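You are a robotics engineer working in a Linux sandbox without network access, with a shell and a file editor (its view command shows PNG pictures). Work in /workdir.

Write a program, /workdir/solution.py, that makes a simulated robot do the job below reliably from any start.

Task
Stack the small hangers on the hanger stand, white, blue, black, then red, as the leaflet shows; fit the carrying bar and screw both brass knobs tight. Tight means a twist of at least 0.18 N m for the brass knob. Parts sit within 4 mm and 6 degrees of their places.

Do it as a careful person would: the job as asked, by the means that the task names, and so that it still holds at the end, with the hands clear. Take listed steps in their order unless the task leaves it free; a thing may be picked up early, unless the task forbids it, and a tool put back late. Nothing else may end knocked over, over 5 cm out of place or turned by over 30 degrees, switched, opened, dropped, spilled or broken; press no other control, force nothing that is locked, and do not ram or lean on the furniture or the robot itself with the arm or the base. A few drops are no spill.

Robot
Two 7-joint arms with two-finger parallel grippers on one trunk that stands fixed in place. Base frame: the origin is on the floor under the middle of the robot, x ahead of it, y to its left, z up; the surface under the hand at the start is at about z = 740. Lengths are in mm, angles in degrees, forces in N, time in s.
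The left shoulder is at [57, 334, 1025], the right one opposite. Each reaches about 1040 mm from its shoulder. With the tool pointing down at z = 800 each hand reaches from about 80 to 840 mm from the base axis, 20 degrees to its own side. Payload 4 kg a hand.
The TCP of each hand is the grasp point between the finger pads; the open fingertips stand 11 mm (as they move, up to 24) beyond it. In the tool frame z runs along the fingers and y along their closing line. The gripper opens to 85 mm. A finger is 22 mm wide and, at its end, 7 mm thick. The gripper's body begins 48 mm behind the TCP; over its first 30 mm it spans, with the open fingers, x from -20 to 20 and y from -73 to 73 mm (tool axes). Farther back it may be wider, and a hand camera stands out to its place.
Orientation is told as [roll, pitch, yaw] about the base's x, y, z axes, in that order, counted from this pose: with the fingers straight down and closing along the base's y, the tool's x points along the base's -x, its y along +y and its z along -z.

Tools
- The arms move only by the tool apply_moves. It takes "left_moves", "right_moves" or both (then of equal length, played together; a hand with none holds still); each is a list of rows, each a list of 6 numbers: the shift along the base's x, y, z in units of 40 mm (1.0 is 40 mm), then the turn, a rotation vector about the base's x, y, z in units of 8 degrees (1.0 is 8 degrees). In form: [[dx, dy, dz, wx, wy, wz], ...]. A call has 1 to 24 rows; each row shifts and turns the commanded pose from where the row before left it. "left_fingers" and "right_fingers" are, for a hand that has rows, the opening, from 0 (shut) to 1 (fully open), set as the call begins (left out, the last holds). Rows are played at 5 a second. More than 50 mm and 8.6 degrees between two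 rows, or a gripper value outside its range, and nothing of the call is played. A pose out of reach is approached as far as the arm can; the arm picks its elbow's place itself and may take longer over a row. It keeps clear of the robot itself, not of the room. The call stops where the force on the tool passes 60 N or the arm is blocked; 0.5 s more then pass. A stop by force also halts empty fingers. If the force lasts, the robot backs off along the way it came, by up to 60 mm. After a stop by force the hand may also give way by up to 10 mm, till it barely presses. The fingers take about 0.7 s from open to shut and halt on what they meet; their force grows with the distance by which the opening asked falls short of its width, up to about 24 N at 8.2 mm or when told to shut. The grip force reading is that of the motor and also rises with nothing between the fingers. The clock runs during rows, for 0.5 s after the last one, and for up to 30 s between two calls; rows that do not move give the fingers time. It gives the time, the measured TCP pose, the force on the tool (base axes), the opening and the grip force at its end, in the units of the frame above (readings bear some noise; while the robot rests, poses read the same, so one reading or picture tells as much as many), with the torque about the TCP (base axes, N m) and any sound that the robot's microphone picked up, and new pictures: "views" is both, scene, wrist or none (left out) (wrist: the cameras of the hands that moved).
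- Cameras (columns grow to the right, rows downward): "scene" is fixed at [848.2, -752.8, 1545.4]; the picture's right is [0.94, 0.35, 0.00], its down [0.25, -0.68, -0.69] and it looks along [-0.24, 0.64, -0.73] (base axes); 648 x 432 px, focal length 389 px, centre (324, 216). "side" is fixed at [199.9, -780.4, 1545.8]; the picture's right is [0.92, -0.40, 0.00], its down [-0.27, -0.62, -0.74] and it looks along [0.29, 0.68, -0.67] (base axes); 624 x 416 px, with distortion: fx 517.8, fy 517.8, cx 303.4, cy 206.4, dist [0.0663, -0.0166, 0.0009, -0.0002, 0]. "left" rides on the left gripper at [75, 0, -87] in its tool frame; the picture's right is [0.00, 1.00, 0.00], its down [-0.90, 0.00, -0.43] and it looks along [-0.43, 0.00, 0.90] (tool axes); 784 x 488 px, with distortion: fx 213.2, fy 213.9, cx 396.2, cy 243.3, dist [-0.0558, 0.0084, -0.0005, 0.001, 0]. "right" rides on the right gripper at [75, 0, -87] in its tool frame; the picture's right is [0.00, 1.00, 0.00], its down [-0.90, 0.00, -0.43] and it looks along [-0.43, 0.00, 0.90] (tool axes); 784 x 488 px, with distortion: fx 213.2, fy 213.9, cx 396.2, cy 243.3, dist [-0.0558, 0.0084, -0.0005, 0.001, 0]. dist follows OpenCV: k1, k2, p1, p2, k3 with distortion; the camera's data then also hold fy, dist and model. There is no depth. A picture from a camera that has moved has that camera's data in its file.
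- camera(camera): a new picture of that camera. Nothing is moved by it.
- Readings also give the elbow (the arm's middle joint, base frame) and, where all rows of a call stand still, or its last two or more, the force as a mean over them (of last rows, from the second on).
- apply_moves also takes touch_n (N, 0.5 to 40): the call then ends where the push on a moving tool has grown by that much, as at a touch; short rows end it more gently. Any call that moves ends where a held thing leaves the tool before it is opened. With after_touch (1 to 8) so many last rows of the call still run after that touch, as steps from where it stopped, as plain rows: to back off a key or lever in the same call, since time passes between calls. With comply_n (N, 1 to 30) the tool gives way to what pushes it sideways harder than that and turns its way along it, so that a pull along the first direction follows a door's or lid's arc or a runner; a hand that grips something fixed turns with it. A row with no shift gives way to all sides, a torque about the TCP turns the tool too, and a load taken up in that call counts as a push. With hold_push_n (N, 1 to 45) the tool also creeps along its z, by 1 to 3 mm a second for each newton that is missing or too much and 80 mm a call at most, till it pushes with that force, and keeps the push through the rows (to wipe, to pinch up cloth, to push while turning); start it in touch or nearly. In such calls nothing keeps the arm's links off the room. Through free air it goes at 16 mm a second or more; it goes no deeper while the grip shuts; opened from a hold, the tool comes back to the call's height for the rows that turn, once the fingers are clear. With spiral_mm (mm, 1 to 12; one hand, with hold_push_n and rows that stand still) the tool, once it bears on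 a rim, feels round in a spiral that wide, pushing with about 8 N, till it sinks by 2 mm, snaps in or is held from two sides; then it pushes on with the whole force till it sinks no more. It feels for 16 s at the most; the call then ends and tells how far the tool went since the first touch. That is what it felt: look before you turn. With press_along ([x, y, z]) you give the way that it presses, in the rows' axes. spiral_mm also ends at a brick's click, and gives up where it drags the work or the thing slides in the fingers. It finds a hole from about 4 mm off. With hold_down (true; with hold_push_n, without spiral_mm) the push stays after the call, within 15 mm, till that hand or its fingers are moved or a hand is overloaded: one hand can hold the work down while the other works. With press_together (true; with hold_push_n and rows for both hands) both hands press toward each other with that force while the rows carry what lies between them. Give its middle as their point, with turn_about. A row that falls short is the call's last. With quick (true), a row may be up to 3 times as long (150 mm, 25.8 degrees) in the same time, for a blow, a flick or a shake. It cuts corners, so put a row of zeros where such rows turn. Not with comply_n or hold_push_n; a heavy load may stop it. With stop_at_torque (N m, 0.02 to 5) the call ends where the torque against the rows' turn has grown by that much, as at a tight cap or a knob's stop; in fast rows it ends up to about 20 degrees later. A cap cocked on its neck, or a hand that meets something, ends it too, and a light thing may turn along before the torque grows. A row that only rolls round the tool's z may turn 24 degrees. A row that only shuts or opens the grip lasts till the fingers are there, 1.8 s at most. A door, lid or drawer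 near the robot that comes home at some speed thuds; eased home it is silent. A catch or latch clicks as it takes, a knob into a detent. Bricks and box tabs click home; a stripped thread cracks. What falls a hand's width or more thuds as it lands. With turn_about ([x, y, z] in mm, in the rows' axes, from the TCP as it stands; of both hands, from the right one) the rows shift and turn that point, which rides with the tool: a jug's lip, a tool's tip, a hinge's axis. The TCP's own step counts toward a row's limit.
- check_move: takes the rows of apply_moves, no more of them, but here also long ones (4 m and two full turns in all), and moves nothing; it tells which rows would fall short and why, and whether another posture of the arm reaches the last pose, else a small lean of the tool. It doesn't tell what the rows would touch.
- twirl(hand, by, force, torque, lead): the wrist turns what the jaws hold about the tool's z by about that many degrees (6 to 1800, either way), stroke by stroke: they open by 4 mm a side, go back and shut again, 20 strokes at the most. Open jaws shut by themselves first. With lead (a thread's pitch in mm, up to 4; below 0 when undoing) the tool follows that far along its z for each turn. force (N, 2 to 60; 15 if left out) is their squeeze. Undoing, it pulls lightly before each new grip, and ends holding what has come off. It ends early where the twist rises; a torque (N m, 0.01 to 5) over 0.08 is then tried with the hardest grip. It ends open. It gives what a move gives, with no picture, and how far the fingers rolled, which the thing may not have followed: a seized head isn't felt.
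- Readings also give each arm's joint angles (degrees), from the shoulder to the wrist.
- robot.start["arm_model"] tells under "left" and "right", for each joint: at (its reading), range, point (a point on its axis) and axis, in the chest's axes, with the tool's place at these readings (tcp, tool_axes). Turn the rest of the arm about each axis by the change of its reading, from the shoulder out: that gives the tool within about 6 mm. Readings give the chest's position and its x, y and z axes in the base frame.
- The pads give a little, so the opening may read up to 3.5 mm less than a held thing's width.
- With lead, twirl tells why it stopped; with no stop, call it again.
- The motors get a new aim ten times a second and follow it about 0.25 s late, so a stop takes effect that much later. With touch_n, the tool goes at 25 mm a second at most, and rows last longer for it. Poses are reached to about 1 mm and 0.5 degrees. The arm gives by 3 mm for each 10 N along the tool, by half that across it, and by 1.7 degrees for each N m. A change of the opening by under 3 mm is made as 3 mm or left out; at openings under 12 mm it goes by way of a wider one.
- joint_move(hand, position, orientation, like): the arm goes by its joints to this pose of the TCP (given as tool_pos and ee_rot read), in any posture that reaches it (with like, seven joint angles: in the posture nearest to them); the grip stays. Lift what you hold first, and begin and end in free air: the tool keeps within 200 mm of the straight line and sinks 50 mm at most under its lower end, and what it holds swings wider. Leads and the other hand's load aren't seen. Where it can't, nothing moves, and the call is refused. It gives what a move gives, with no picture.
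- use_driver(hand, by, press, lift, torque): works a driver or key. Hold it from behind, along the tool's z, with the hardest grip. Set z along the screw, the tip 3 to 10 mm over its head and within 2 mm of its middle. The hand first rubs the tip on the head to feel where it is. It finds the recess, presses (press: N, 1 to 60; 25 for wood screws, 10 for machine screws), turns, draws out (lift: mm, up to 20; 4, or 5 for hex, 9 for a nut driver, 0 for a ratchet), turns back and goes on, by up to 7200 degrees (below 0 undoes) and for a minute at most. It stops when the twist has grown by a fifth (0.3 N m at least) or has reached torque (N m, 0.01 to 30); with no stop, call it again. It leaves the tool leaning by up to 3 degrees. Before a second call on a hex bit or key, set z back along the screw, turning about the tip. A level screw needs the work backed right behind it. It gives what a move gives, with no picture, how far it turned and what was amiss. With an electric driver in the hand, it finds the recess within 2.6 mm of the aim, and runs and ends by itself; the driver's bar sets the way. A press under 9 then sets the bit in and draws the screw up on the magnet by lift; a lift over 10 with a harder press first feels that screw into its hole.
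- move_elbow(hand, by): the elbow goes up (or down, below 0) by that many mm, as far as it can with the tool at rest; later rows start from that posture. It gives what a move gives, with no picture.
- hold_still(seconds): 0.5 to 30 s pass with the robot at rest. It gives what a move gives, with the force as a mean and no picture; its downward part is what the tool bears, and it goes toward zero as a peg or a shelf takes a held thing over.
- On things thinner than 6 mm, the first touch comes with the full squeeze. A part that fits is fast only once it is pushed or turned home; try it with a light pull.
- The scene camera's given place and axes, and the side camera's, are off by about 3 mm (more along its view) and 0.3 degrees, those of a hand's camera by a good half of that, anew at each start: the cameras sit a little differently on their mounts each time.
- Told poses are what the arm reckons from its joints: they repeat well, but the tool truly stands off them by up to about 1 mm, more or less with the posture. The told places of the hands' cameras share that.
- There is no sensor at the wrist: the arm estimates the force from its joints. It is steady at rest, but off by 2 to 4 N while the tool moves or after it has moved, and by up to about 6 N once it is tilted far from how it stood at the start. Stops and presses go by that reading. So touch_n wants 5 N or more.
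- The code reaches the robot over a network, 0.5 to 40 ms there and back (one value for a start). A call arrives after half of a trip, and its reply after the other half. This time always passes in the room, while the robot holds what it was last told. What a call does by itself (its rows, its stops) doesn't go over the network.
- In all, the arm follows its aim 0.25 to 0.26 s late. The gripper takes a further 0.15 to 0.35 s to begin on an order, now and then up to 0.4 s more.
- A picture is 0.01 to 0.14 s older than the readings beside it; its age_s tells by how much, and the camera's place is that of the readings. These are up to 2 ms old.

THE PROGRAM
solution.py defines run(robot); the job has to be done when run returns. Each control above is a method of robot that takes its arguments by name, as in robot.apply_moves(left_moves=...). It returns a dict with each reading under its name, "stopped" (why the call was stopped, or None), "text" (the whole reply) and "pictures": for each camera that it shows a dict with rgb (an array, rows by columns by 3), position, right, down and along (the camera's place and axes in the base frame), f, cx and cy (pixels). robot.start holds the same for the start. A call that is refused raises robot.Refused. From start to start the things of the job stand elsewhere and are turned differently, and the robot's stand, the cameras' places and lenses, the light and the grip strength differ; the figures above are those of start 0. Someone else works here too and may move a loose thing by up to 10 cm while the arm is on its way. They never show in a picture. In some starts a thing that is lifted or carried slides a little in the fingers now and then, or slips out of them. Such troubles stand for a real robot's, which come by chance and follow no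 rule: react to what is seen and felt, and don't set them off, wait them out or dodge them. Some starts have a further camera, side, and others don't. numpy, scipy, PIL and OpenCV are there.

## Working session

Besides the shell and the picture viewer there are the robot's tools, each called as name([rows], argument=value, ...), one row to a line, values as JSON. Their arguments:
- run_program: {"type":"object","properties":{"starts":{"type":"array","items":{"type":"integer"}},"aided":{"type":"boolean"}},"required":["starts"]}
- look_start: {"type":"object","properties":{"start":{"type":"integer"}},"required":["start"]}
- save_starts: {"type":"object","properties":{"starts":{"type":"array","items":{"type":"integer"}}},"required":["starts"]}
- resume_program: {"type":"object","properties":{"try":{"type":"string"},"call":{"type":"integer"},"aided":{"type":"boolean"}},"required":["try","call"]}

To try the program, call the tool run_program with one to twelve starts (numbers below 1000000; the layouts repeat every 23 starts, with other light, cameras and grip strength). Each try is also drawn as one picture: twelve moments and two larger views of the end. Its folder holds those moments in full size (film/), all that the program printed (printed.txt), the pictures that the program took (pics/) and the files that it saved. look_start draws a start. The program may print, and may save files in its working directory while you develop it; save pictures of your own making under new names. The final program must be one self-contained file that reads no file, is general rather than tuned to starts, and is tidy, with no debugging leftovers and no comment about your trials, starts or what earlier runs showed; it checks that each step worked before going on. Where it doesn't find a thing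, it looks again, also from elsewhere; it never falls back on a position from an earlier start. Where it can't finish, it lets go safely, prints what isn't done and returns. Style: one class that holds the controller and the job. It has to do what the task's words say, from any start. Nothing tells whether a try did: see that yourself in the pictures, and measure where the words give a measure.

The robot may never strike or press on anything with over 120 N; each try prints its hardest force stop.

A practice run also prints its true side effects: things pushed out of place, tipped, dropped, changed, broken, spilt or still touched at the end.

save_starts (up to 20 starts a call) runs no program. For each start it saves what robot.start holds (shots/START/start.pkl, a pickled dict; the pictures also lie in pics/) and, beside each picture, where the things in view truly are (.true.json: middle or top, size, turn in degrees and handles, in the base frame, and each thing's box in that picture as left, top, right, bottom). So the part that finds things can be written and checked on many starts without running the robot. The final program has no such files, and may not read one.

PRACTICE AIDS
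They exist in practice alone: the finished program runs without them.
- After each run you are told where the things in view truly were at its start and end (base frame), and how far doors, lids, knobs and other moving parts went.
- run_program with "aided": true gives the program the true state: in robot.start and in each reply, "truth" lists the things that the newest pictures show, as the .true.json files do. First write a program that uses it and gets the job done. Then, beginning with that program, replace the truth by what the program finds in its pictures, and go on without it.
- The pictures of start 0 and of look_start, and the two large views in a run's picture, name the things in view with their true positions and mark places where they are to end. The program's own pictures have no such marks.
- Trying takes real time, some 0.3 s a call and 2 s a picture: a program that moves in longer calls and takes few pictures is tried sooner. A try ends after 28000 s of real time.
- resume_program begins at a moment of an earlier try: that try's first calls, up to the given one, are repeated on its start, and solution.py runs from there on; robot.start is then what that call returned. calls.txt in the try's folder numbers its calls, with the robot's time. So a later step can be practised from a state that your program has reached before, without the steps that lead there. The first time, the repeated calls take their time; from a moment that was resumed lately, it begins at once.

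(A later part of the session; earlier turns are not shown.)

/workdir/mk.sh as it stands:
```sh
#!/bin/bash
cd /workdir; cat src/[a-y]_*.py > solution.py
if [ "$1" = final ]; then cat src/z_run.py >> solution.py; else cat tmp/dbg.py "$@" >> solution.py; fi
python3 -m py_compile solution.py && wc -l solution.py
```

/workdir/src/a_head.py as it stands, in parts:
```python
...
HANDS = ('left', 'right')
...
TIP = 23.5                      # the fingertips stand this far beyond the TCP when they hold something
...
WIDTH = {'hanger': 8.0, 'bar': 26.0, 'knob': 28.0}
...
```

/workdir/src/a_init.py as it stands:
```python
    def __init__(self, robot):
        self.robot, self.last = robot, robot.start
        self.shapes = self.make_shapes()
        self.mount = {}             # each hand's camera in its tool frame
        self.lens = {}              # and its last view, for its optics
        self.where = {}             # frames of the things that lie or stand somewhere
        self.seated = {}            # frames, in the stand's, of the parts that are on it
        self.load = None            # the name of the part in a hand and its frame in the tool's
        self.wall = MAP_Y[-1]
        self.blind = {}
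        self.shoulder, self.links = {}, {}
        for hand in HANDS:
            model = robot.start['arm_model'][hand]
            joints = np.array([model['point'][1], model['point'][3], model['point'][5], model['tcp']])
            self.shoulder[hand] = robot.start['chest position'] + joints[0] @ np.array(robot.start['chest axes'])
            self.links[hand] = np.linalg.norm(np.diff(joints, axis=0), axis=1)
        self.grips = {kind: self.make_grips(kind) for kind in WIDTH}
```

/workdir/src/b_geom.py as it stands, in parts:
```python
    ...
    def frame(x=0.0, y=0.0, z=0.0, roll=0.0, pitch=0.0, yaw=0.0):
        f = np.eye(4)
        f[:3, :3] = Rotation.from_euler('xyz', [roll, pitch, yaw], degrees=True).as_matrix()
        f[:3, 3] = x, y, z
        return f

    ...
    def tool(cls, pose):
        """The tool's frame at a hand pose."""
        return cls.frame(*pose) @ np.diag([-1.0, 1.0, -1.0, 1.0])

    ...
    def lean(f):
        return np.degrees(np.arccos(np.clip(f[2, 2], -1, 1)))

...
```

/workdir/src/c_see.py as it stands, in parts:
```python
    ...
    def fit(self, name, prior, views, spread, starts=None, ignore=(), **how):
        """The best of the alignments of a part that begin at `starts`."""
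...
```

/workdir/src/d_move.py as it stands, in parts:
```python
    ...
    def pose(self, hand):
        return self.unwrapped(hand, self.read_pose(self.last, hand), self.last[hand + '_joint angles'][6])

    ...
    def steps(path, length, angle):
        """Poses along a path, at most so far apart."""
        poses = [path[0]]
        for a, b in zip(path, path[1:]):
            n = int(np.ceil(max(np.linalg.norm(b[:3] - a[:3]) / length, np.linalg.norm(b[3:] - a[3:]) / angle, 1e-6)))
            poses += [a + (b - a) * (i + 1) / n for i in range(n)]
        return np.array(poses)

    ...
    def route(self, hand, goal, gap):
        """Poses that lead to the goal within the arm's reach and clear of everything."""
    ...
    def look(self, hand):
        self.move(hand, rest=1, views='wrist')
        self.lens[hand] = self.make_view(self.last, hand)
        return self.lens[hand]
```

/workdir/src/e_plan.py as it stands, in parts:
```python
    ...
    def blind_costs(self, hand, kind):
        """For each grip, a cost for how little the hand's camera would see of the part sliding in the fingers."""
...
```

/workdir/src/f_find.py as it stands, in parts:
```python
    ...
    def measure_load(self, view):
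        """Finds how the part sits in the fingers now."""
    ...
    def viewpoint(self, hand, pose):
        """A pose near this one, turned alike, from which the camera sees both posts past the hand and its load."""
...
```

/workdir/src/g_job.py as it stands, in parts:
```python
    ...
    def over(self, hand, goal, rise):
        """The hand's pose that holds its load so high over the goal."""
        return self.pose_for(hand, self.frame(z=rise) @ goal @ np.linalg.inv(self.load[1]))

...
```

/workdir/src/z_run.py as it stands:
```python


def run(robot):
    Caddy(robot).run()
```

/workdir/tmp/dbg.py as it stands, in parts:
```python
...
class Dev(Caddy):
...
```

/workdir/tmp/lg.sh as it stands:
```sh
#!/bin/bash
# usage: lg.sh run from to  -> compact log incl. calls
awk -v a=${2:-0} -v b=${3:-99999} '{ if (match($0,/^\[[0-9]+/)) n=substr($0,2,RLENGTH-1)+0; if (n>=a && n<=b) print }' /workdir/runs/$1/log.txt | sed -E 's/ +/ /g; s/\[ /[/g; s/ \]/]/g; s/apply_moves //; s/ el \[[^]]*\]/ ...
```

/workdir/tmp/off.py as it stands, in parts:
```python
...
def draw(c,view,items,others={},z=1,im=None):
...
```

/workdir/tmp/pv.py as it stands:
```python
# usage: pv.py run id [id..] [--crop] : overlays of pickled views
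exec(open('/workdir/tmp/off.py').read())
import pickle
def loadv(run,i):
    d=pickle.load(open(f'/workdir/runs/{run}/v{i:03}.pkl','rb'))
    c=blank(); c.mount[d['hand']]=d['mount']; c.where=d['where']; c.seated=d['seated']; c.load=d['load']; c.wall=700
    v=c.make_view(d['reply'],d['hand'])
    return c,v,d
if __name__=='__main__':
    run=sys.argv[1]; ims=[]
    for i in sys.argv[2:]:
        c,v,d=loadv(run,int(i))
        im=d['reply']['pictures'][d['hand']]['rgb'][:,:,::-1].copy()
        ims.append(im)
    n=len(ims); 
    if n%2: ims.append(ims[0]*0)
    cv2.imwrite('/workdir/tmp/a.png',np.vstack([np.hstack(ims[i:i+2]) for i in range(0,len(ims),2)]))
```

View /workdir/runs/015_start2/film.png

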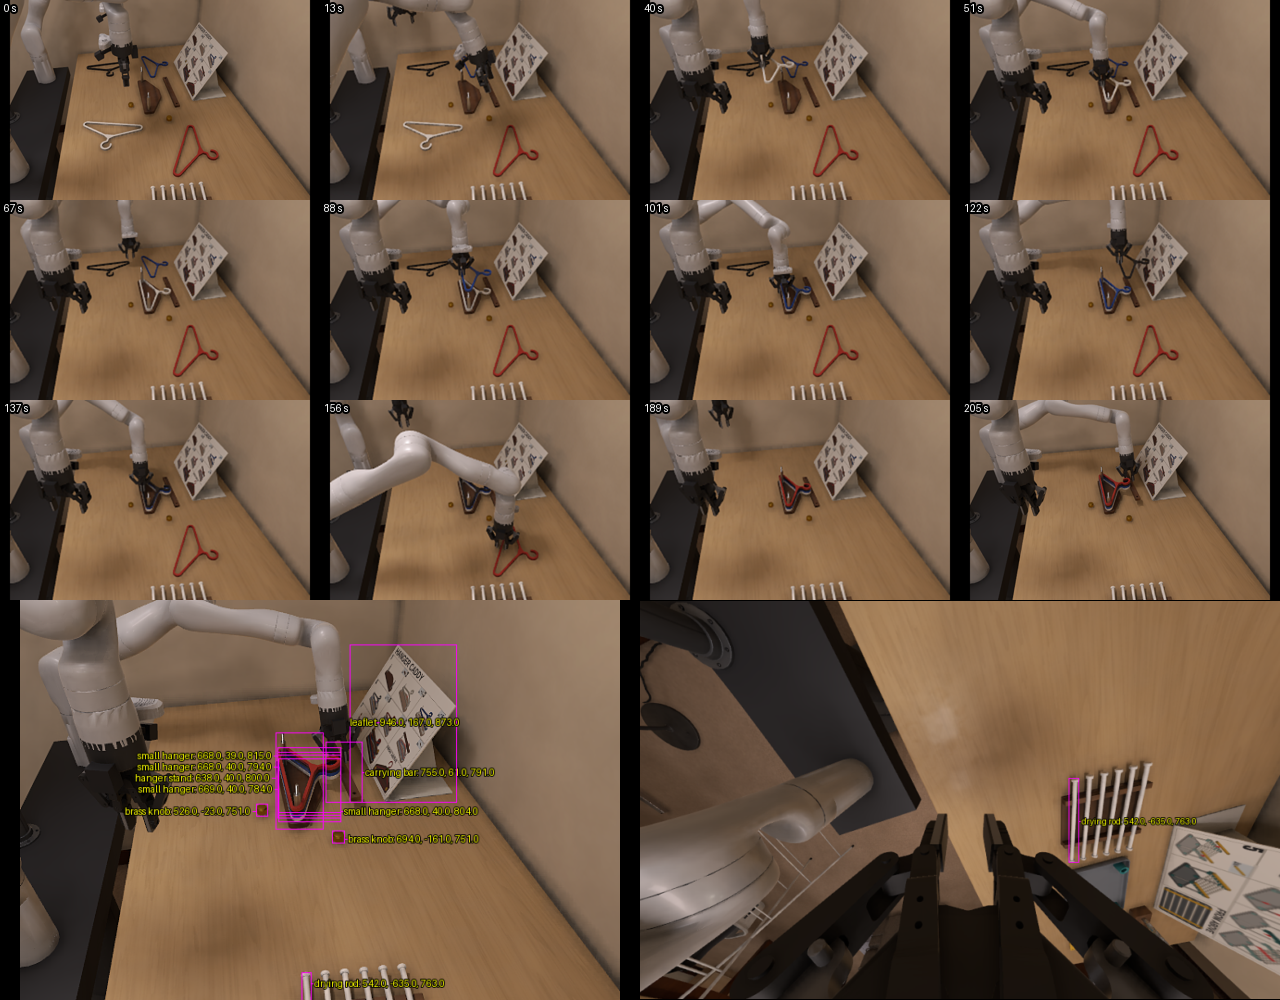

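```bash
cd /workdir; tmp/lg.sh 015_start1 54 66| grep -v '^ ' | grep -v match; echo; tmp/lg.sh 015_start3 12 | grep -v '^ ' | grep -E 'INSTALL|PICK|SLIDE|RELAY|PUT_DOWN|fit find stand|stopped|thread_on|confirm ->' | cut -c1-150 | uniq -w 30; grep -n "the left tool went" runs/015_start9/log.txt | cut -c150-900
```

```text
[54 t98] . left 1 [550.4 5.7 855.9 -0.7 -1. 178.1] F [-0.4 0.8 0.2] Tz -0.11 gap 27.9 0.1 q7 -29.1 -32 
[54 t98] CONFIRM blue [0. 0. 30. 0. 0. 0.]
[54 t98] fit confirm blue [22] [549.8 -7.4 771.7 -0. 0.5 177.9] d [-0.6 0.5 1.7 -0. 0.5 0.1] n326 sh0.80 err [0.5 0.2 1.7] -0.1 tilt 0
[54 t98] confirm -> True
[54 t98] INSTALL black
[54 t98] PICK black right [4.1 -13. 27.1 0. 10. 0.]
[55 t101] . left 13 [329.2 370.8 1050.5 0.1 0.1 109.9] F [-1.2 1. 0.9] Tz 0.04 gap 27.9 0.0 q7 78.6 78 
[56 t102] . move_elbow left 0 [329.7 370.6 1050.3 0.1 0. 109.9] F [-1.1 1. 0.7] Tz 0.05 gap 27.9 0.2 q7 78.4 78 
[57 t106] . right 18 [430.5 256. 812.2 -0.1 10.1 -62.8] F [0.4 0.9 1.5] Tz 0.09 gap 28.5 0.0 q7 52.0 67 
[58 t107] . right 1 [430.4 255.7 812.2 -0.1 10.1 -62.8] F [0.4 0.9 1.3] Tz 0.09 gap 28.5 0.0 q7 51.9 67 
[58 t107] fit find black [23] [440.4 266. 741.3 0. 0. -62.2] d [-0.2 0. 1.3 0. 0. 0.3] n265 sh0.70 err [-0.1 1.3 1.3] -0.2 tilt 0
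[58 t107] fit find black [23] [440.4 266. 741.3 0. 0. -62.2] d [1.1 -0.1 1.3 0. 0. 0.8] n265 sh0.70 err [-0.1 1.3 1.3] -0.2 tilt 0
[59 t108] . right 3 [431.2 257.1 797.3 -0.1 10.1 -61.8] F [1.7 0.9 0.8] Tz 0.13 gap 28.5 0.1 q7 53.1 68 
[60 t109] . right 2 [430. 255.6 792.8 -0.1 10.1 -62.3] F [1.1 1.5 1.7] Tz 0.11 gap 28.5 0.1 q7 52.4 68 
[60 t109] LOWER right [430.8 256.3 767.1 0. 10. -62.2]
[61 t112] . right 8 [431.3 256.4 767.1 0.2 9.7 -62.3] F [0.6 2. 0.8] Tz 0.23 gap 28.5 0.0 q7 52.2 68 
[61 t112] lower -> 0.046887849876952714
[62 t114] . right 5 [431.3 256.4 766.9 0.2 9.7 -62.3] F [0.7 2. 0.7] Tz 0.24 gap 6.9 21.2 q7 52.2 68 
[63 t115] . right 5 [430.9 256.1 811.5 0.2 9.7 -62.3] F [0.3 0.7 -0.4] Tz 0.18 gap 6.9 20.9 q7 52.4 67 
[64 t116] . right 1 [431.1 256. 811.2 0.2 9.7 -62.3] F [0.4 0.9 0.] Tz 0.19 gap 6.9 20.5 q7 52.4 67 
[64 t116] fit measure_load black [24] [440.9 265.8 784.9 0.5 0.4 -62.4] d [-0.2 0.1 0.7 0.3 0.7 -0.] n241 sh0.89 err [-0.5 0.8 0.4] -0.4 tilt 0
[64 t116] AIM right [0. 0. 40. 0. 0. 0.]
[65 t121] . right 21 [482.1 -81.6 960. -0.1 9.7 178.] F [0. 0.9 0.] Tz 0.14 gap 7.2 21.0 q7 -41.9 -40 
[66 t122] . right 1 [482.1 -81.3 959.9 -0.2 9.6 178.1] F [0.1 1. 0.] Tz 0.14 gap 7.2 20.8 q7 -41.9 -40 
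[66 t122] fit measure_load black [25] [484.7 -93.8 920.8 -2.1 1.5 178.1] d [1.1 -0.7 -12.7 -2.2 1.2 0.] n199 sh0.71 err [0.7 0.6 0.5] 0.1 tilt 7
[66 t122] fit find stand [25] [550.4 -7.1 739.8 0.1 -0. 178.3] d [-1.2 0.2 -0.2 0.1 -0. 0.5] n190 sh0.72 err [1.6 0. -0.1] 0.3 tilt 0
[66 t122] fit find stand [25] [550.5 -7. 740. 0. -0. 178.3] d [6.5 4. -0. 0. -0. -1.7] n254 sh0.71 err [1.6 0.1 -0.] 0.3 tilt 0

[12 t18] fit find stand [3, 4, 7, 8] [571.1 135.5 737.1 -0.1 -0. -87.6] d [-0.6 -0.9 -2.9 -0.1 -0. -0.6] n755 sh0.75 err [0.2 -0.3 -3.] 0.4 tilt 0
[12 t18] INSTALL white
[12 t18] PICK white left [-4.1 -13. 27.1 0. 10. 180.]
[22 t37] fit find stand [11] [572. 135.2 739.9 0. 0. -87.6] d [0.4 0.7 -0.1 0. 0. -0.] n69 sh0.67 err [1. -0.6 -0.1] 0.4 tilt 0
[30 t57] thread_on -> False
[32 t59] fit find stand [14] [573. 131.4 739.9 0. -0. -89.1] d [3.9 0.8 -0.1 0. -0. -1.5] n31 sh0.09 err [-25. -111.2 -0.1] -23.1 tilt 0
[34 t62] fit find stand [15] [600.7 231.6 738.1 0. 0. -66.] d [-5.6 -0.1 -1.9 0. 0. -0.] n260 sh0.73 err [0.2 0. -1.9] 0.0 tilt 0
[42 t78] thread_on -> True
[45 t82] confirm -> True
[45 t82] INSTALL blue
[45 t82] PICK blue left [0. -13. 25.5 0. 0. 180.]
[55 t99] fit find stand [22] [600.8 232.2 739.1 -0. -0. -65.9] d [-1.1 0.5 -0.9 -0. -0. 0.2] n179 sh0.70 err [0.4 0.7 -0.9] 0.1 tilt 0
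[63 t113] thread_on -> True
[66 t118] confirm -> True
[66 t118] INSTALL black
[66 t118] PICK black left [4.1 -13. 27.1 0. -10. 180.]
[76 t136] fit find stand [29] [600.5 232.2 739.4 0. -0. -65.6] d [-0.7 0.2 -0.6 0. -0. 0.3] n151 sh0.69 err [-0. 0.8 -0.6] 0.4 tilt 0
[84 t151] thread_on -> True
[87 t156] confirm -> True
[87 t156] INSTALL red
[87 t156] SLIDE red [-108.8 50.7 0.]
[98 t179] SLIDE red [-25.8 36.9 0.]
[106 t191] PICK red left [4.1 -13. 27.1 0. -10. 180.]
[118 t217] fit find stand [40] [600.1 232.6 739.4 -0. -0. -65.7] d [-0.8 0.2 -0.6 -0. -0. 0.2] n144 sh0.67 err [-0.4 1.1 -0.6] 0.3 tilt 0
[126 t231] thread_on -> True
[129 t236] confirm -> True
[129 t236] INSTALL bar
[129 t236] RELAY first knob
[129 t236] PICK first knob left [0. 0. 27. 0. 0. 0.]
[137 t247] PUT_DOWN left [460. 0. 740. 0. 0. 60.]
[144 t260] PICK bar left [7.9 4.1 32. -10. 20. -0.]
ured one', 'time': 252.8, 'the left tool went since the first touch': [0.2, 2.8, -5.6], 'stopped in row 5 (left hand)': 'it sank and bears again, or is held from two sides; the commanded pose is now the measured one'} ['the left tool went since the first touch: [0.2, 2.8, -5.6]', 'stopped in row 5 (left hand): it sank and bears again, or is held from two sides; the commanded pose is now the measured one']
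```

View /workdir/runs/015_start3/film.png

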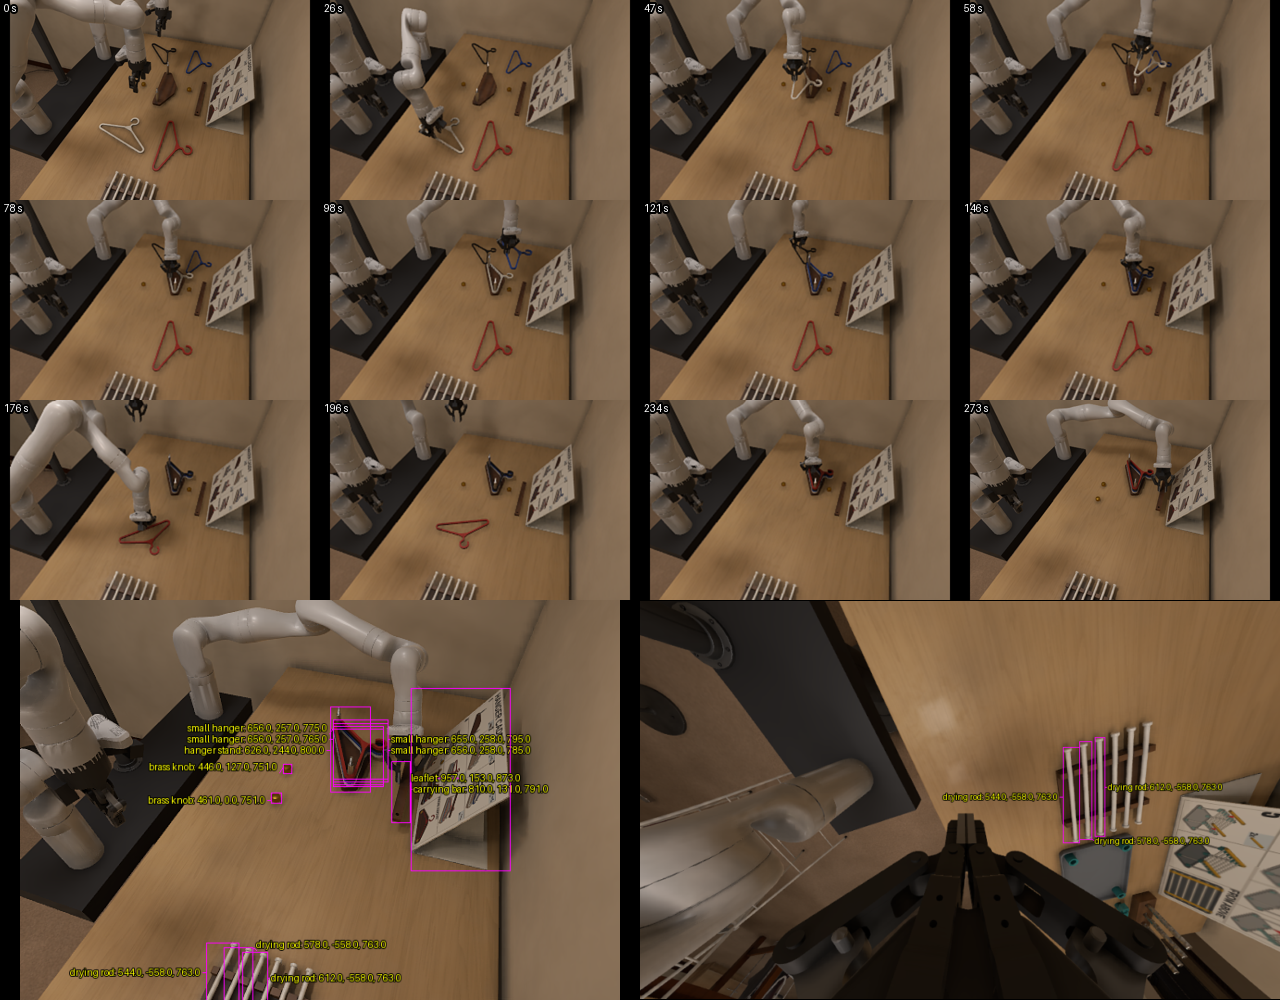

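```bash
cd /workdir; tmp/lg.sh 015_start3 20 35| grep -v '^ ' | grep -v match; echo;  tmp/lg.sh 015_start3 144 | grep -v '^ ' | grep -v match; python3 tmp/pv.py 015_start3 12 13 14 50
```

```text
[20 t35] . left 1 [470.2 -275.2 812.1 -0.2 9.7 165.6] F [0.2 0.4 -0.6] Tz 0.12 gap 6.8 25.9 q7 -52.0 -46 
[20 t35] fit measure_load white [10] [477.5 -263.6 785. 0.1 -0.5 -14.4] d [0.2 -0.1 -0.1 -0. -0.8 -0.] n256 sh0.94 err [0.5 -1. 0.1] -0.4 tilt 0
[20 t35] AIM left [0. 0. 20. 0. 0. 0.]
[21 t37] . left 24 [470.2 -275.4 815.3 -0.2 9.7 165.6] F [1.4 1.3 -1.3] Tz 0.01 gap 6.8 26.2 q7 -51.9 -46 
[22 t37] . left 1 [470.2 -275.2 814.8 -0.2 9.7 165.6] F [1.3 1.3 -1.2] Tz 0.0 gap 6.8 25.6 q7 -51.9 -46 
[22 t37] fit measure_load white [11] [477.5 -263.7 787.8 0.1 -0.4 -14.4] d [0. -0. 0.1 -0.1 0.1 0.] n255 sh0.94 err [0.5 -1.1 -0.1] -0.4 tilt 0
[22 t37] fit find stand [11] [572. 135.2 739.9 0. 0. -87.6] d [0.4 0.7 -0.1 0. 0. -0.] n69 sh0.67 err [1. -0.6 -0.1] 0.4 tilt 0
[22 t37] fit find stand [11] [572.6 122.4 740. 0. -0. -87.7] d [-2.4 -2.4 0. 0. -0. 2.3] n54 sh0.47 err [1.6 -13.5 0.] 0.3 tilt 0
[23 t40] . left 21 [470.2 -275.2 814.9 -0.2 9.7 165.6] F [1.3 1.2 -1.2] Tz 0.01 gap 6.8 25.4 q7 -51.9 -46 
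[24 t40] . left 1 [470.2 -275.2 814.9 -0.2 9.7 165.6] F [1.3 1.3 -1.3] Tz 0.01 gap 6.8 25.6 q7 -51.9 -46 
[24 t40] fit measure_load white [12] [477.5 -263.7 787.7 0.1 -0.5 -14.4] d [-0. 0. -0.1 0. -0.1 0.] n256 sh0.94 err [0.4 -1.1 -0.2] -0.4 tilt 0
[24 t40] fit aim stand [12] [572.1 135.2 740. -0. 0. -87.6] d [0. 0. -0. -0. 0. 0.] n69 sh0.68 err [1. -0.7 -0.] 0.4 tilt 0
[24 t40] fit aim stand [11, 12] [572. 135.2 739.9 -0. 0. -87.6] d [-0. 0. -0.1 -0. 0. 0.] n138 sh0.68 err [1. -0.6 -0.1] 0.4 tilt 0
[25 t47] . left 24 [543.7 65.2 890. 0.1 10. 103.9] F [-0.1 -4.7 0.4] Tz -0.01 gap 7.6 25.6 q7 27.9 57 
[26 t48] . left 6 [559.6 140. 904.3 0.2 9.5 92.5] F [0.3 -0.3 0.7] Tz -0.03 gap 7.2 25.5 q7 47.0 77 
[27 t49] . left 2 [559.1 138.7 900.6 -0.2 9.3 91.9] F [-0.4 0.1 -0.1] Tz 0.08 gap 7.2 25.6 q7 47.0 77 
[27 t49] THREAD_ON left [0. 0. 20. 0. 0. 0.]
[27 t49] LOWER left [558.9 138.6 842.2 -0.1 9.2 -267.6]
[28 t53] . left 16 [558.4 139.2 841.3 0.1 8.7 92.7] F [-1.4 3. -0.8] Tz 0.36 gap 7.2 25.5 q7 44.4 78 
[28 t53] lower -> -0.9385249172971726
[29 t54] . left 1 [558.4 139.1 841.7 0.1 8.7 92.7] F [-1.9 3.1 -0.7] Tz 0.37 gap 7.2 25.2 q7 44.4 78 
[29 t54] fit measure_load white [13] [571.9 135. 815.8 3.4 -0.9 -86.6] d [1. 0.4 1.4 3.6 -1.4 0.7] n261 sh0.90 err [-1.2 -1.4 0.3] 0.4 tilt 4
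[30 t57] . left 8 [560.4 138.1 900.9 -0.4 9.4 91.9] F [0.3 0.5 -0.8] Tz -0.07 gap 7.2 26.6 q7 46.7 77 
[30 t57] thread_on -> False
[30 t57] AIM left [0. 0. 20. 0. 0. 0.]
[31 t58] . left 6 [647.8 202.4 959.2 3.7 7.8 92.4] F [-1.3 -0.1 -1.] Tz 0.08 gap 6.8 25.5 q7 61.2 81 
[32 t59] . left 1 [647.5 202.3 959.3 3.7 7.8 92.4] F [-1.5 0.1 -0.9] Tz 0.09 gap 6.8 26.1 q7 61.2 81 
[32 t59] fit measure_load white [14] [658.9 198. 930.6 -2.2 -1. -87.9] d [0.4 -0.3 -2. -2. -1. -0.4] n239 sh0.85 err [-0.5 -1.7 0.3] 0.1 tilt 3
[32 t59] fit find stand [14] [573. 131.4 739.9 0. -0. -89.1] d [3.9 0.8 -0.1 0. -0. -1.5] n31 sh0.09 err [-25. -111.2 -0.1] -23.1 tilt 0
[32 t59] fit find stand [14] [603.1 226.6 740.4 -0. -0. -66.] d [1.7 0.4 0.4 -0. -0. 0.] n116 sh0.65 err [2.6 -5. 0.4] 0.0 tilt 0
[33 t62] . left 5 [648.4 317. 961.9 1.4 6.6 113.9] F [-0.6 1.4 0.2] Tz 0.05 gap 6.8 26.1 q7 49.6 70 
[34 t62] . left 1 [648. 316.8 961.5 1.4 6.6 113.9] F [0.1 0.2 -0.7] Tz 0.02 gap 6.8 25.6 q7 49.6 70 
[34 t62] fit measure_load white [15] [660.9 318.2 933.9 -0.3 0.8 -66.1] d [-0.2 -0.1 0.8 -0.5 0.5 -0.1] n231 sh0.82 err [-0.7 -1.4 0.6] -0.1 tilt 1
[34 t62] fit find stand [15] [600.7 231.6 738.1 0. 0. -66.] d [-5.6 -0.1 -1.9 0. 0. -0.] n260 sh0.73 err [0.2 0. -1.9] 0.0 tilt 0
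[34 t62] fit find stand [15] [600.6 232.1 738.6 0. 0. -65.9] d [1.2 -2. -1.4 0. 0. 0.1] n259 sh0.73 err [0.2 0.5 -1.4] 0.1 tilt 0
[35 t65] . left 6 [587.2 230.5 900.7 1.3 7.6 113.9] F [-0.6 1. 0.5] Tz 0.1 gap 6.8 26.1 q7 36.4 64 

[144 t260] . left 1 [460.5 1. 811.9 0. 0.3 59.9] F [0.4 2.1 -1.9] Tz 0.03 gap 44.4 0.0 q7 45.1 81 
[144 t260] fit find first knob [48] [460.6 0.5 739.5 0.1 0.1 60.1] d [-0.1 -0.1 -0.7 -0. -0. 0.2] n56 sh0.93 err [-0.4 0.5 -0.5] 0.0 tilt 0
[144 t260] fit find first knob [48] [460.7 0.4 739.5 0. -0. 0.] d [-0.3 -2.6 -0.5 0. -0. 0.] n56 sh0.93 err [-0.3 0.4 -0.5] 0.0 tilt 0
[144 t260] PICK bar left [7.9 4.1 32. -10. 20. -0.]
[145 t264] . left 16 [807.7 138.3 816.2 -10. 20. 90.3] F [0.3 2.3 0.7] Tz -0.04 gap 38.4 0.0 q7 69.8 87 
[146 t264] . left 1 [807.5 138.1 816.8 -10. 20. 90.3] F [0.3 1.8 -0.1] Tz -0.04 gap 38.4 0.0 q7 69.8 87 
[146 t264] fit find bar [49] [810.1 130.2 739.8 0. 0. -90.] d [-0.7 -0.5 -0.2 0. 0. -0.3] n118 sh0.61 err [0.1 0.2 -0.2] -0.0 tilt 0
[146 t264] fit find bar [49] [810.1 130.2 739.8 0. 0. -90.] d [-1.2 -1.9 -0.2 0. 0. -0.] n118 sh0.61 err [0.1 0.2 -0.2] -0.0 tilt 0
[147 t266] . left 2 [805.8 138.4 802.1 -10. 20. 89.8] F [0.4 0.9 0.] Tz -0.08 gap 38.4 0.1 q7 70.2 88 
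[148 t267] . left 2 [806. 138. 797.2 -10. 20. 89.8] F [-0.1 0. 1.6] Tz 0.13 gap 38.4 0.1 q7 69.7 88 
[148 t267] LOWER left [806. 138.1 772. -10. 20. -270.]
[149 t269] . left 8 [805.6 137. 772.6 -9.9 20. 90.3] F [-0.9 1.2 -0.1] Tz 0.14 gap 38.4 0.1 q7 69.2 88 
[149 t269] lower -> 0.5756362117168692
[150 t271] . left 5 [805.6 137. 772.8 -10. 20. 90.3] F [-1.3 1.1 0.2] Tz 0.14 gap 26.8 25.4 q7 69.2 89 
[151 t272] . left 5 [805.8 137.3 817.8 -9.9 20. 90.3] F [0.1 0.5 -0.3] Tz -0.05 gap 26.8 26.0 q7 69.2 87 
[152 t273] . left 1 [805.9 137.6 817.4 -9.9 20. 90.3] F [0.2 0.5 -0.1] Tz -0.02 gap 26.8 25.8 q7 69.3 87 
[152 t273] fit measure_load bar [50] [811.1 132. 786.1 -8.9 8.1 90.1] d [2.2 0.3 -0.7 0.5 8.3 -2.2] n50 sh0.34 err [0.2 1.8 0.9] 0.1 tilt 0
[152 t273] Traceback (most recent call last):
RuntimeError: the bar is not seen in the hand
```

View /workdir/tmp/a.png

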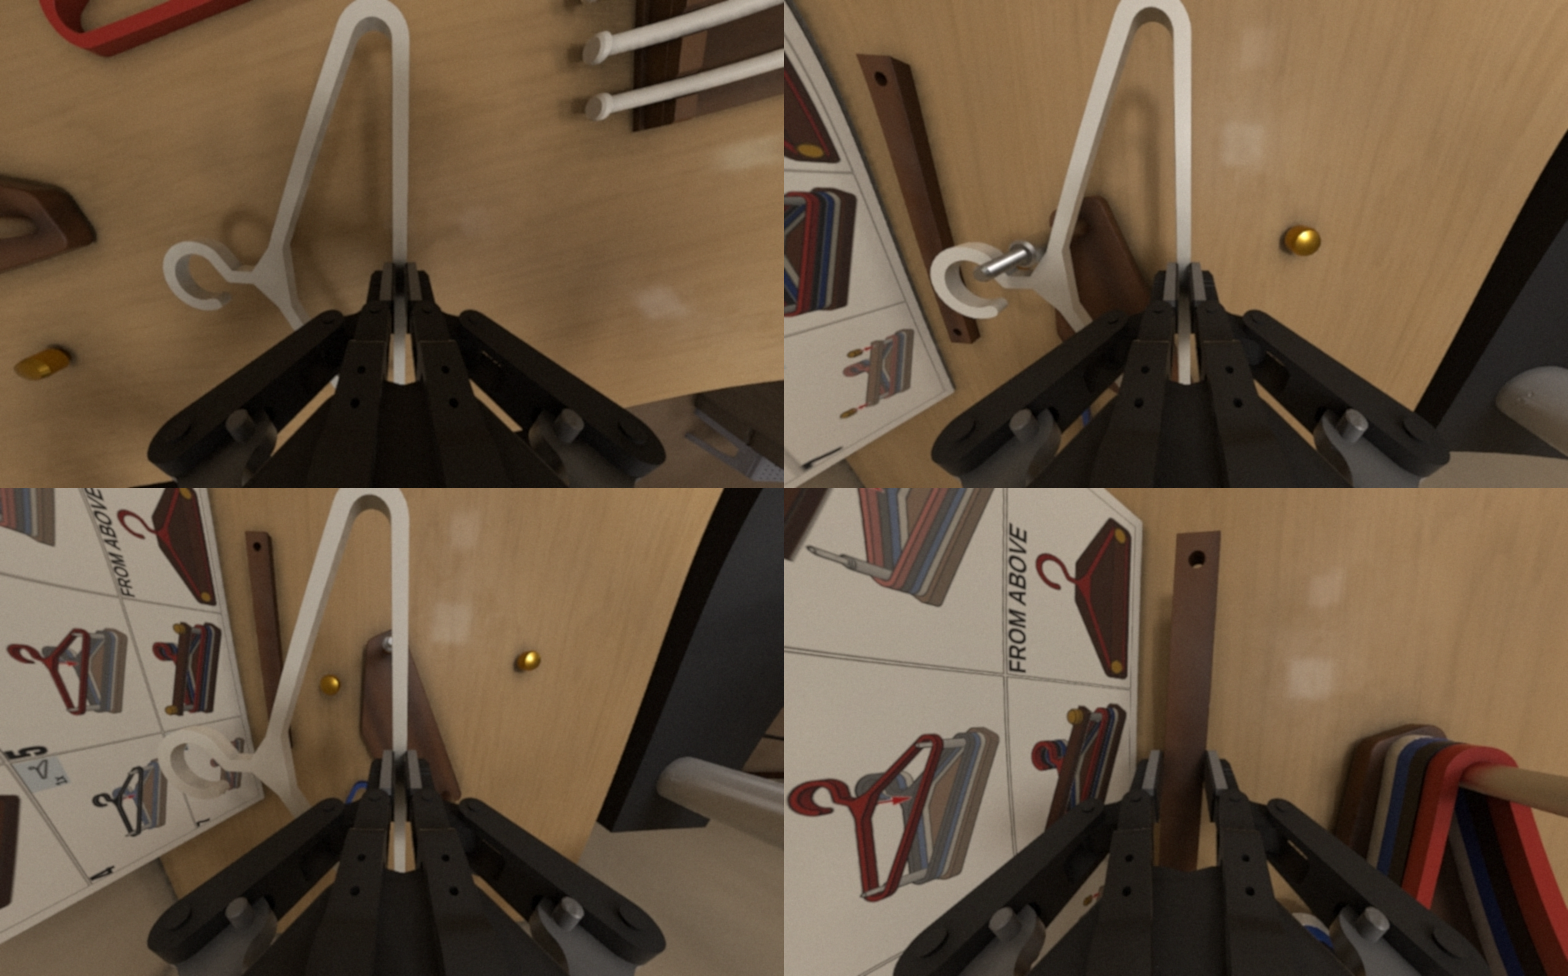

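```bash
cd /workdir; cat > tmp/t10.py <<'E'
__name__='x'
exec(open('/workdir/tmp/pv.py').read())
d=pickle.load(open('runs/015_start3/v010.pkl','rb')); r=d['reply']; print({k:v for k,v in r.items() if k not in('pictures','truth')})
out=[]
for i in (24,25,26,28):
    c,v,d=loadv('015_start1',i)
    print([t for t in d['reply']['truth'] if t['name']=='small hanger' and t['centre'][2]>780])
    name,held=d['load']; pads=np.linalg.inv(held)@c.frame(z=TIP-4); 
    prior=v['tool']@np.linalg.inv(c.tool((4.1,-13,27.1,0,10,0)))
    pads=c.tool((4.1,-13,27.1,0,10,0))@c.frame(z=TIP-4)
    best=None
    for rl in (0,-5,-10,5):
        f,n,sh=c.fit(name,prior,[v],(6,.5,3,6,6,.7),[prior@pads@c.frame(roll=rl)@np.linalg.inv(pads)],tuple(c.where),pivot=pads)
        if best is None or n*sh>best[1]*best[2]: best=(f,n,sh)
    f,n,sh=best; print(i,pose(np.linalg.inv(pads)@np.linalg.inv(prior)@f@pads),n,sh,c.lean(f))
    out.append(draw(c,v,{name:f}))
cv2.imwrite('tmp/a.png',np.vstack([np.hstack(out[:2]),np.hstack(out[2:])]))
E
python3 tmp/t10.py; sed -n 19,25p runs/015_start3/calls.txt
```

```text
{'stopped': None, 'time': 35.3, 'left_tool_pos': [470.2, -275.2, 812.1], 'left_ee_rot': [-0.2, 9.7, 165.6], 'left_force': [0.2, 0.4, -0.6], 'left_mean force': [0.22, 0.49, -0.56], 'left_ft_torque': [-0.06, 0.24, 0.12], 'left_finger_gap': 6.8, 'left_grip_force': 25.9, 'left_joint angles': [54.4, 68.1, -16.7, 35.6, 23.8, 71.6, -52.0], 'left_elbow': [292.0, 16.0, 1183.1], 'right_tool_pos': [330.3, -369.9, 1049.1], 'right_ee_rot': [-0.2, -0.1, -109.5], 'right_force': [-0.7, -2.1, -0.3], 'right_mean force': [-0.8, -2.05, -0.27], 'right_ft_torque': [0.19, -0.12, 0.11], 'right_finger_gap': 85.2, 'right_grip_force': 0.1, 'right_joint angles': [-12.8, -3.7, -3.8, 109.6, -0.2, 74.3, 79.5], 'right_elbow': [32.0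, -329.0, 1445.1], "left joints allow a turn about the tool's z of": [230.0, -130.0], 'chest position': [-0.1, 0.0, 1024.9], 'chest axes': [[1.0, 0.0, 0.0], [0.0, 1.0, 0.0], [0.0, 0.0, 1.0]]}
[{'name': 'small hanger', 'centre': [495.0, 293.0, 790.0], 'size': [278.0, 155.0, 10.0], 'yaw': -62.0, 'tilt': 0, 'foot_top_z': [784.0, 795.0]}]
24 [ 0.17  0.12 -0.67 -0.28  0.66 -0.02] 241.28934898436484 0.8936642554976475 0.5966927078586163
[{'name': 'small hanger', 'centre': [482.0, -155.0, 923.0], 'size': [278.0, 155.0, 10.0], 'yaw': 178.0, 'tilt': 7, 'foot_top_z': [905.0, 941.0]}]
25 [-1.46  0.24  6.05  6.08 -0.29  1.05] 224.8576547707496 0.8059414149489234 6.400116024166842
[{'name': 'small hanger', 'centre': [548.0, -67.0, 877.0], 'size': [278.0, 155.0, 10.0], 'yaw': 178.0, 'tilt': 6, 'foot_top_z': [859.0, 896.0]}]
26 [-1.6   0.52  5.87  6.28 -0.34  1.03] 202.23428662355406 0.7248540739195486 4.989597210580379
[{'name': 'small hanger', 'centre': [546.0, -67.0, 789.0], 'size': [278.0, 155.0, 10.0], 'yaw': 177.0, 'tilt': 3, 'foot_top_z': [774.0, 803.0]}]
28 [-0.79  0.36  5.64  4.36 -0.23  1.2 ] 104.91287245153801 0.3760318009015699 3.098140060135899
19 34.6 s apply_moves
20 35.3 s apply_moves
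21 36.7 s apply_moves
22 37.4 s apply_moves
23 39.6 s apply_moves
24 40.3 s apply_moves
25 46.6 s apply_moves
```

View /workdir/tmp/a.png

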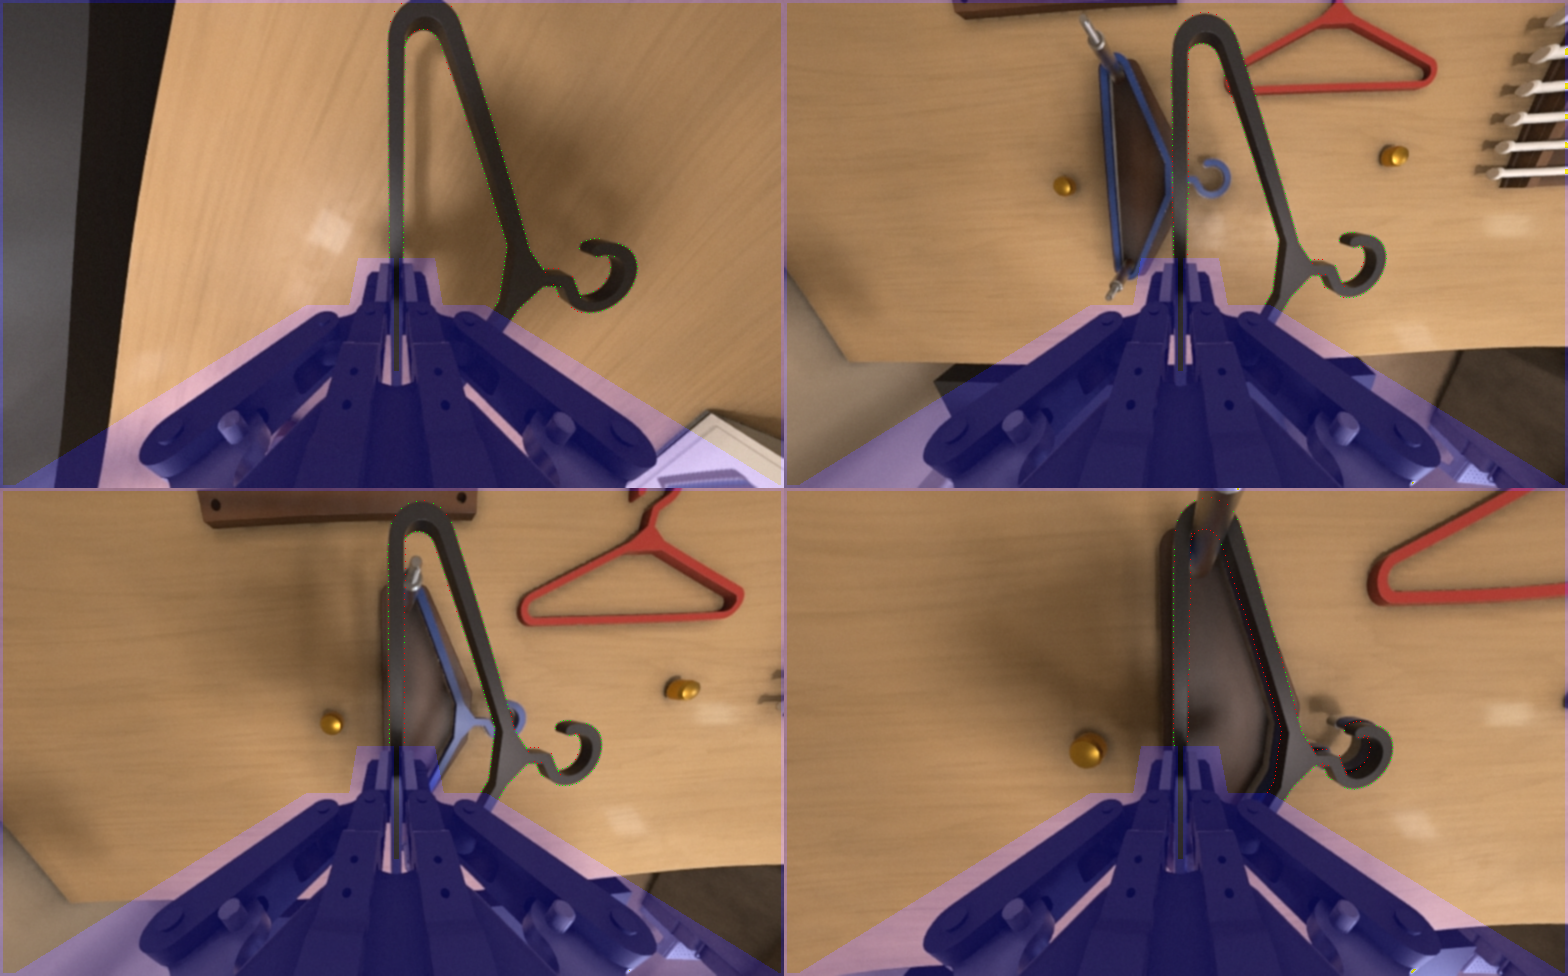

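```bash
cd /workdir; cat > tmp/mkres.py <<'E'
# usage: mkres.py run viewid  -> prints snippet defining restore(robot)
import sys,pickle,base64,glob
d=pickle.load(open(f'/workdir/runs/{sys.argv[1]}/v{int(sys.argv[2]):03}.pkl','rb'))
st=dict(mounts=d['mounts'],wall=d['wall'],where=d['where'],load=d['load'],seated=d['seated'],lens={k:v for k,v in d['reply']['pictures'][d['hand']].items() if k in('f','fy','cx','cy','dist')})
print("import base64\nSTATE=pickle.loads(base64.b64decode(%r))"%base64.b64encode(pickle.dumps(st)).decode())
print('''def restore(robot):
    MODEL.update(robot.start)
    class R:
        start=MODEL
        def __getattr__(s,k): return getattr(robot,k)
    d=Dev(R()); d.robot=robot; d.last=robot.start
    d.mount,d.wall,d.where,d.load,d.seated=(STATE[k] for k in('mounts','wall','where','load','seated'))
    for h in HANDS:
        d.lens[h]=dict(STATE['lens'],free=np.ones((488,784),np.uint8))
        d.blind.update({(h,k):d.blind_costs(h,k) for k in WIDTH})
    return d
''')
s=pickle.load(open('/workdir/shots/0/start.pkl','rb'))
print('MODEL=',repr({'arm_model':s['arm_model']}))
E
python3 tmp/mkres.py 015_start3 10 > tmp/x.py; cat >> tmp/x.py <<'E'
def run(robot):
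    d=restore(robot); d.measure_load(d.look('left'))
    seat=d.seat('white'); goal=d.viewpoint('left',d.over('left',d.where['stand']@seat,113))
    path=d.route('left',goal,8); print(np.array(path))
    rows=d.rows(d.steps([d.pose('left'),*path],30,8)); print(len(rows))
    r=robot.check_move(left_moves=rows[:24]); print({k:v for k,v in r.items()})
    r=robot.check_move(left_moves=d.rows(np.array([d.pose('left'),*path]))); print(r['text'])
    r=robot.apply_moves(left_moves=rows[:24]); print(r['text'])
    r=robot.check_move(left_moves=[[0,1,0,0,0,0]]); print(r)
E
./mk.sh tmp/x.py
```

```text
1123 solution.py
```

resume_program(try="015_start3", call=20)

```text
start 3: the program ran to its end; ended at 38 s after 5 calls; force stops 0; side effects: caddy hanger white is still touched; picture: runs/016_start3/film.png
truly, at the start (base frame, mm): hanger stand middle [599.0, 137.0, 800.0], turned -88.0 degrees; small hanger middle [492.0, -204.0, 745.0], turned -14.0 degrees; small hanger middle [751.0, 466.0, 745.0], turned -91.0 degrees; small hanger middle [479.0, 526.0, 745.0], turned -51.0 degrees; small hanger middle [751.0, -226.0, 745.0], turned -90.0 degrees; carrying bar middle [810.0, 130.0, 746.0], turned -90.0 degrees; brass knob middle [730.0, 170.0, 751.0], turned 106.0 degrees; brass knob middle [446.0, 127.0, 751.0], turned 135.0 degrees
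truly, at the end (base frame, mm): hanger stand middle [599.0, 137.0, 800.0], turned -88.0 degrees; small hanger middle [492.0, -204.0, 793.0], turned -14.0 degrees; small hanger middle [751.0, 466.0, 745.0], turned -91.0 degrees; small hanger middle [479.0, 526.0, 745.0], turned -51.0 degrees; small hanger middle [751.0, -226.0, 745.0], turned -90.0 degrees; carrying bar middle [810.0, 130.0, 746.0], turned -90.0 degrees; brass knob middle [730.0, 170.0, 751.0], turned 106.0 degrees; brass knob middle [446.0, 127.0, 751.0], turned 135.0 degrees; drying rod middle [544.0, -558.0, 763.0], turned -90.0 degrees; drying rod middle [578.0, -558.0, 763.0], turned -90.0 degrees; drying rod middle [612.0, -558.0, 763.0], turned -90.0 degrees; rod rest middle [630.0, -558.0, 752.0], turned -90.0 degrees; drying rod middle [646.0, -558.0, 763.0], turned -90.0 degrees; drying rod middle [680.0, -558.0, 763.0], turned -90.0 degrees; drying rod middle [714.0, -558.0, 763.0], turned -90.0 degrees
[[ 470.2 -275.   925.    -0.2    9.7 -194.4]
 [ 645.6  202.7  960.1   -0.1    9.3 -267.6]
 [ 645.6  202.7  960.1   -0.1    9.3 -267.6]]
23
{'stopped': None, 'text': 'left hand would fall short: row 1, 2, 3, 4 (row 1: the arm would meet the other arm; short by 26.0 mm and 0.0 degrees; another posture of the arm reaches the last pose)', 'left hand would fall short': 'row 1, 2, 3, 4 (row 1: the arm would meet the other arm; short by 26.0 mm and 0.0 degrees; another posture of the arm reaches the last pose)', 'pictures': {}}
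left hand would fall short: row 1 (row 1: the arm would meet the other arm; short by 111.0 mm and 0.0 degrees; another posture of the arm reaches the last pose)
time: 37.9
left_tool_pos: [470.2, -275.2, 815.5]
left_ee_rot: [-0.2, 9.7, 165.6]
left_force: [-1.4, 0.0, -0.4]
left_ft_torque: [-0.23, -0.03, 0.07]
left_finger_gap: 6.8
left_grip_force: 26.1
left_joint angles: [54.4, 68.0, -16.7, 35.4, 23.7, 72.0, -51.9]
left_elbow: [291.0, 16.9, 1184.0]
left hand out of reach, approached as far as the arm can: row 1 (row 1: the arm would meet the other arm; short by 26.0 mm and 0.0 degrees)
right_tool_pos: [330.4, -369.9, 1049.1]
right_ee_rot: [-0.2, -0.1, -109.5]
right_force: [-0.8, -2.0, -0.3]
right_ft_torque: [0.16, -0.13, 0.1]
right_finger_gap: 85.2
right_grip_force: 0.0
right_joint angles: [-12.8, -3.7, -3.8, 109.6, -0.2, 74.3, 79.5]
right_elbow: [32.1, -328.8, 1445.0]
left joints allow a turn about the tool's z of: [230.0, -130.0]
chest position: [-0.1, 0.0, 1024.9]
chest axes: [[1.0, 0.0, 0.0], [0.0, 1.0, 0.0], [0.0, 0.0, 1.0]]
{'stopped': None, 'text': 'every row is in reach', 'every row is in reach': '', 'pictures': {}}
```

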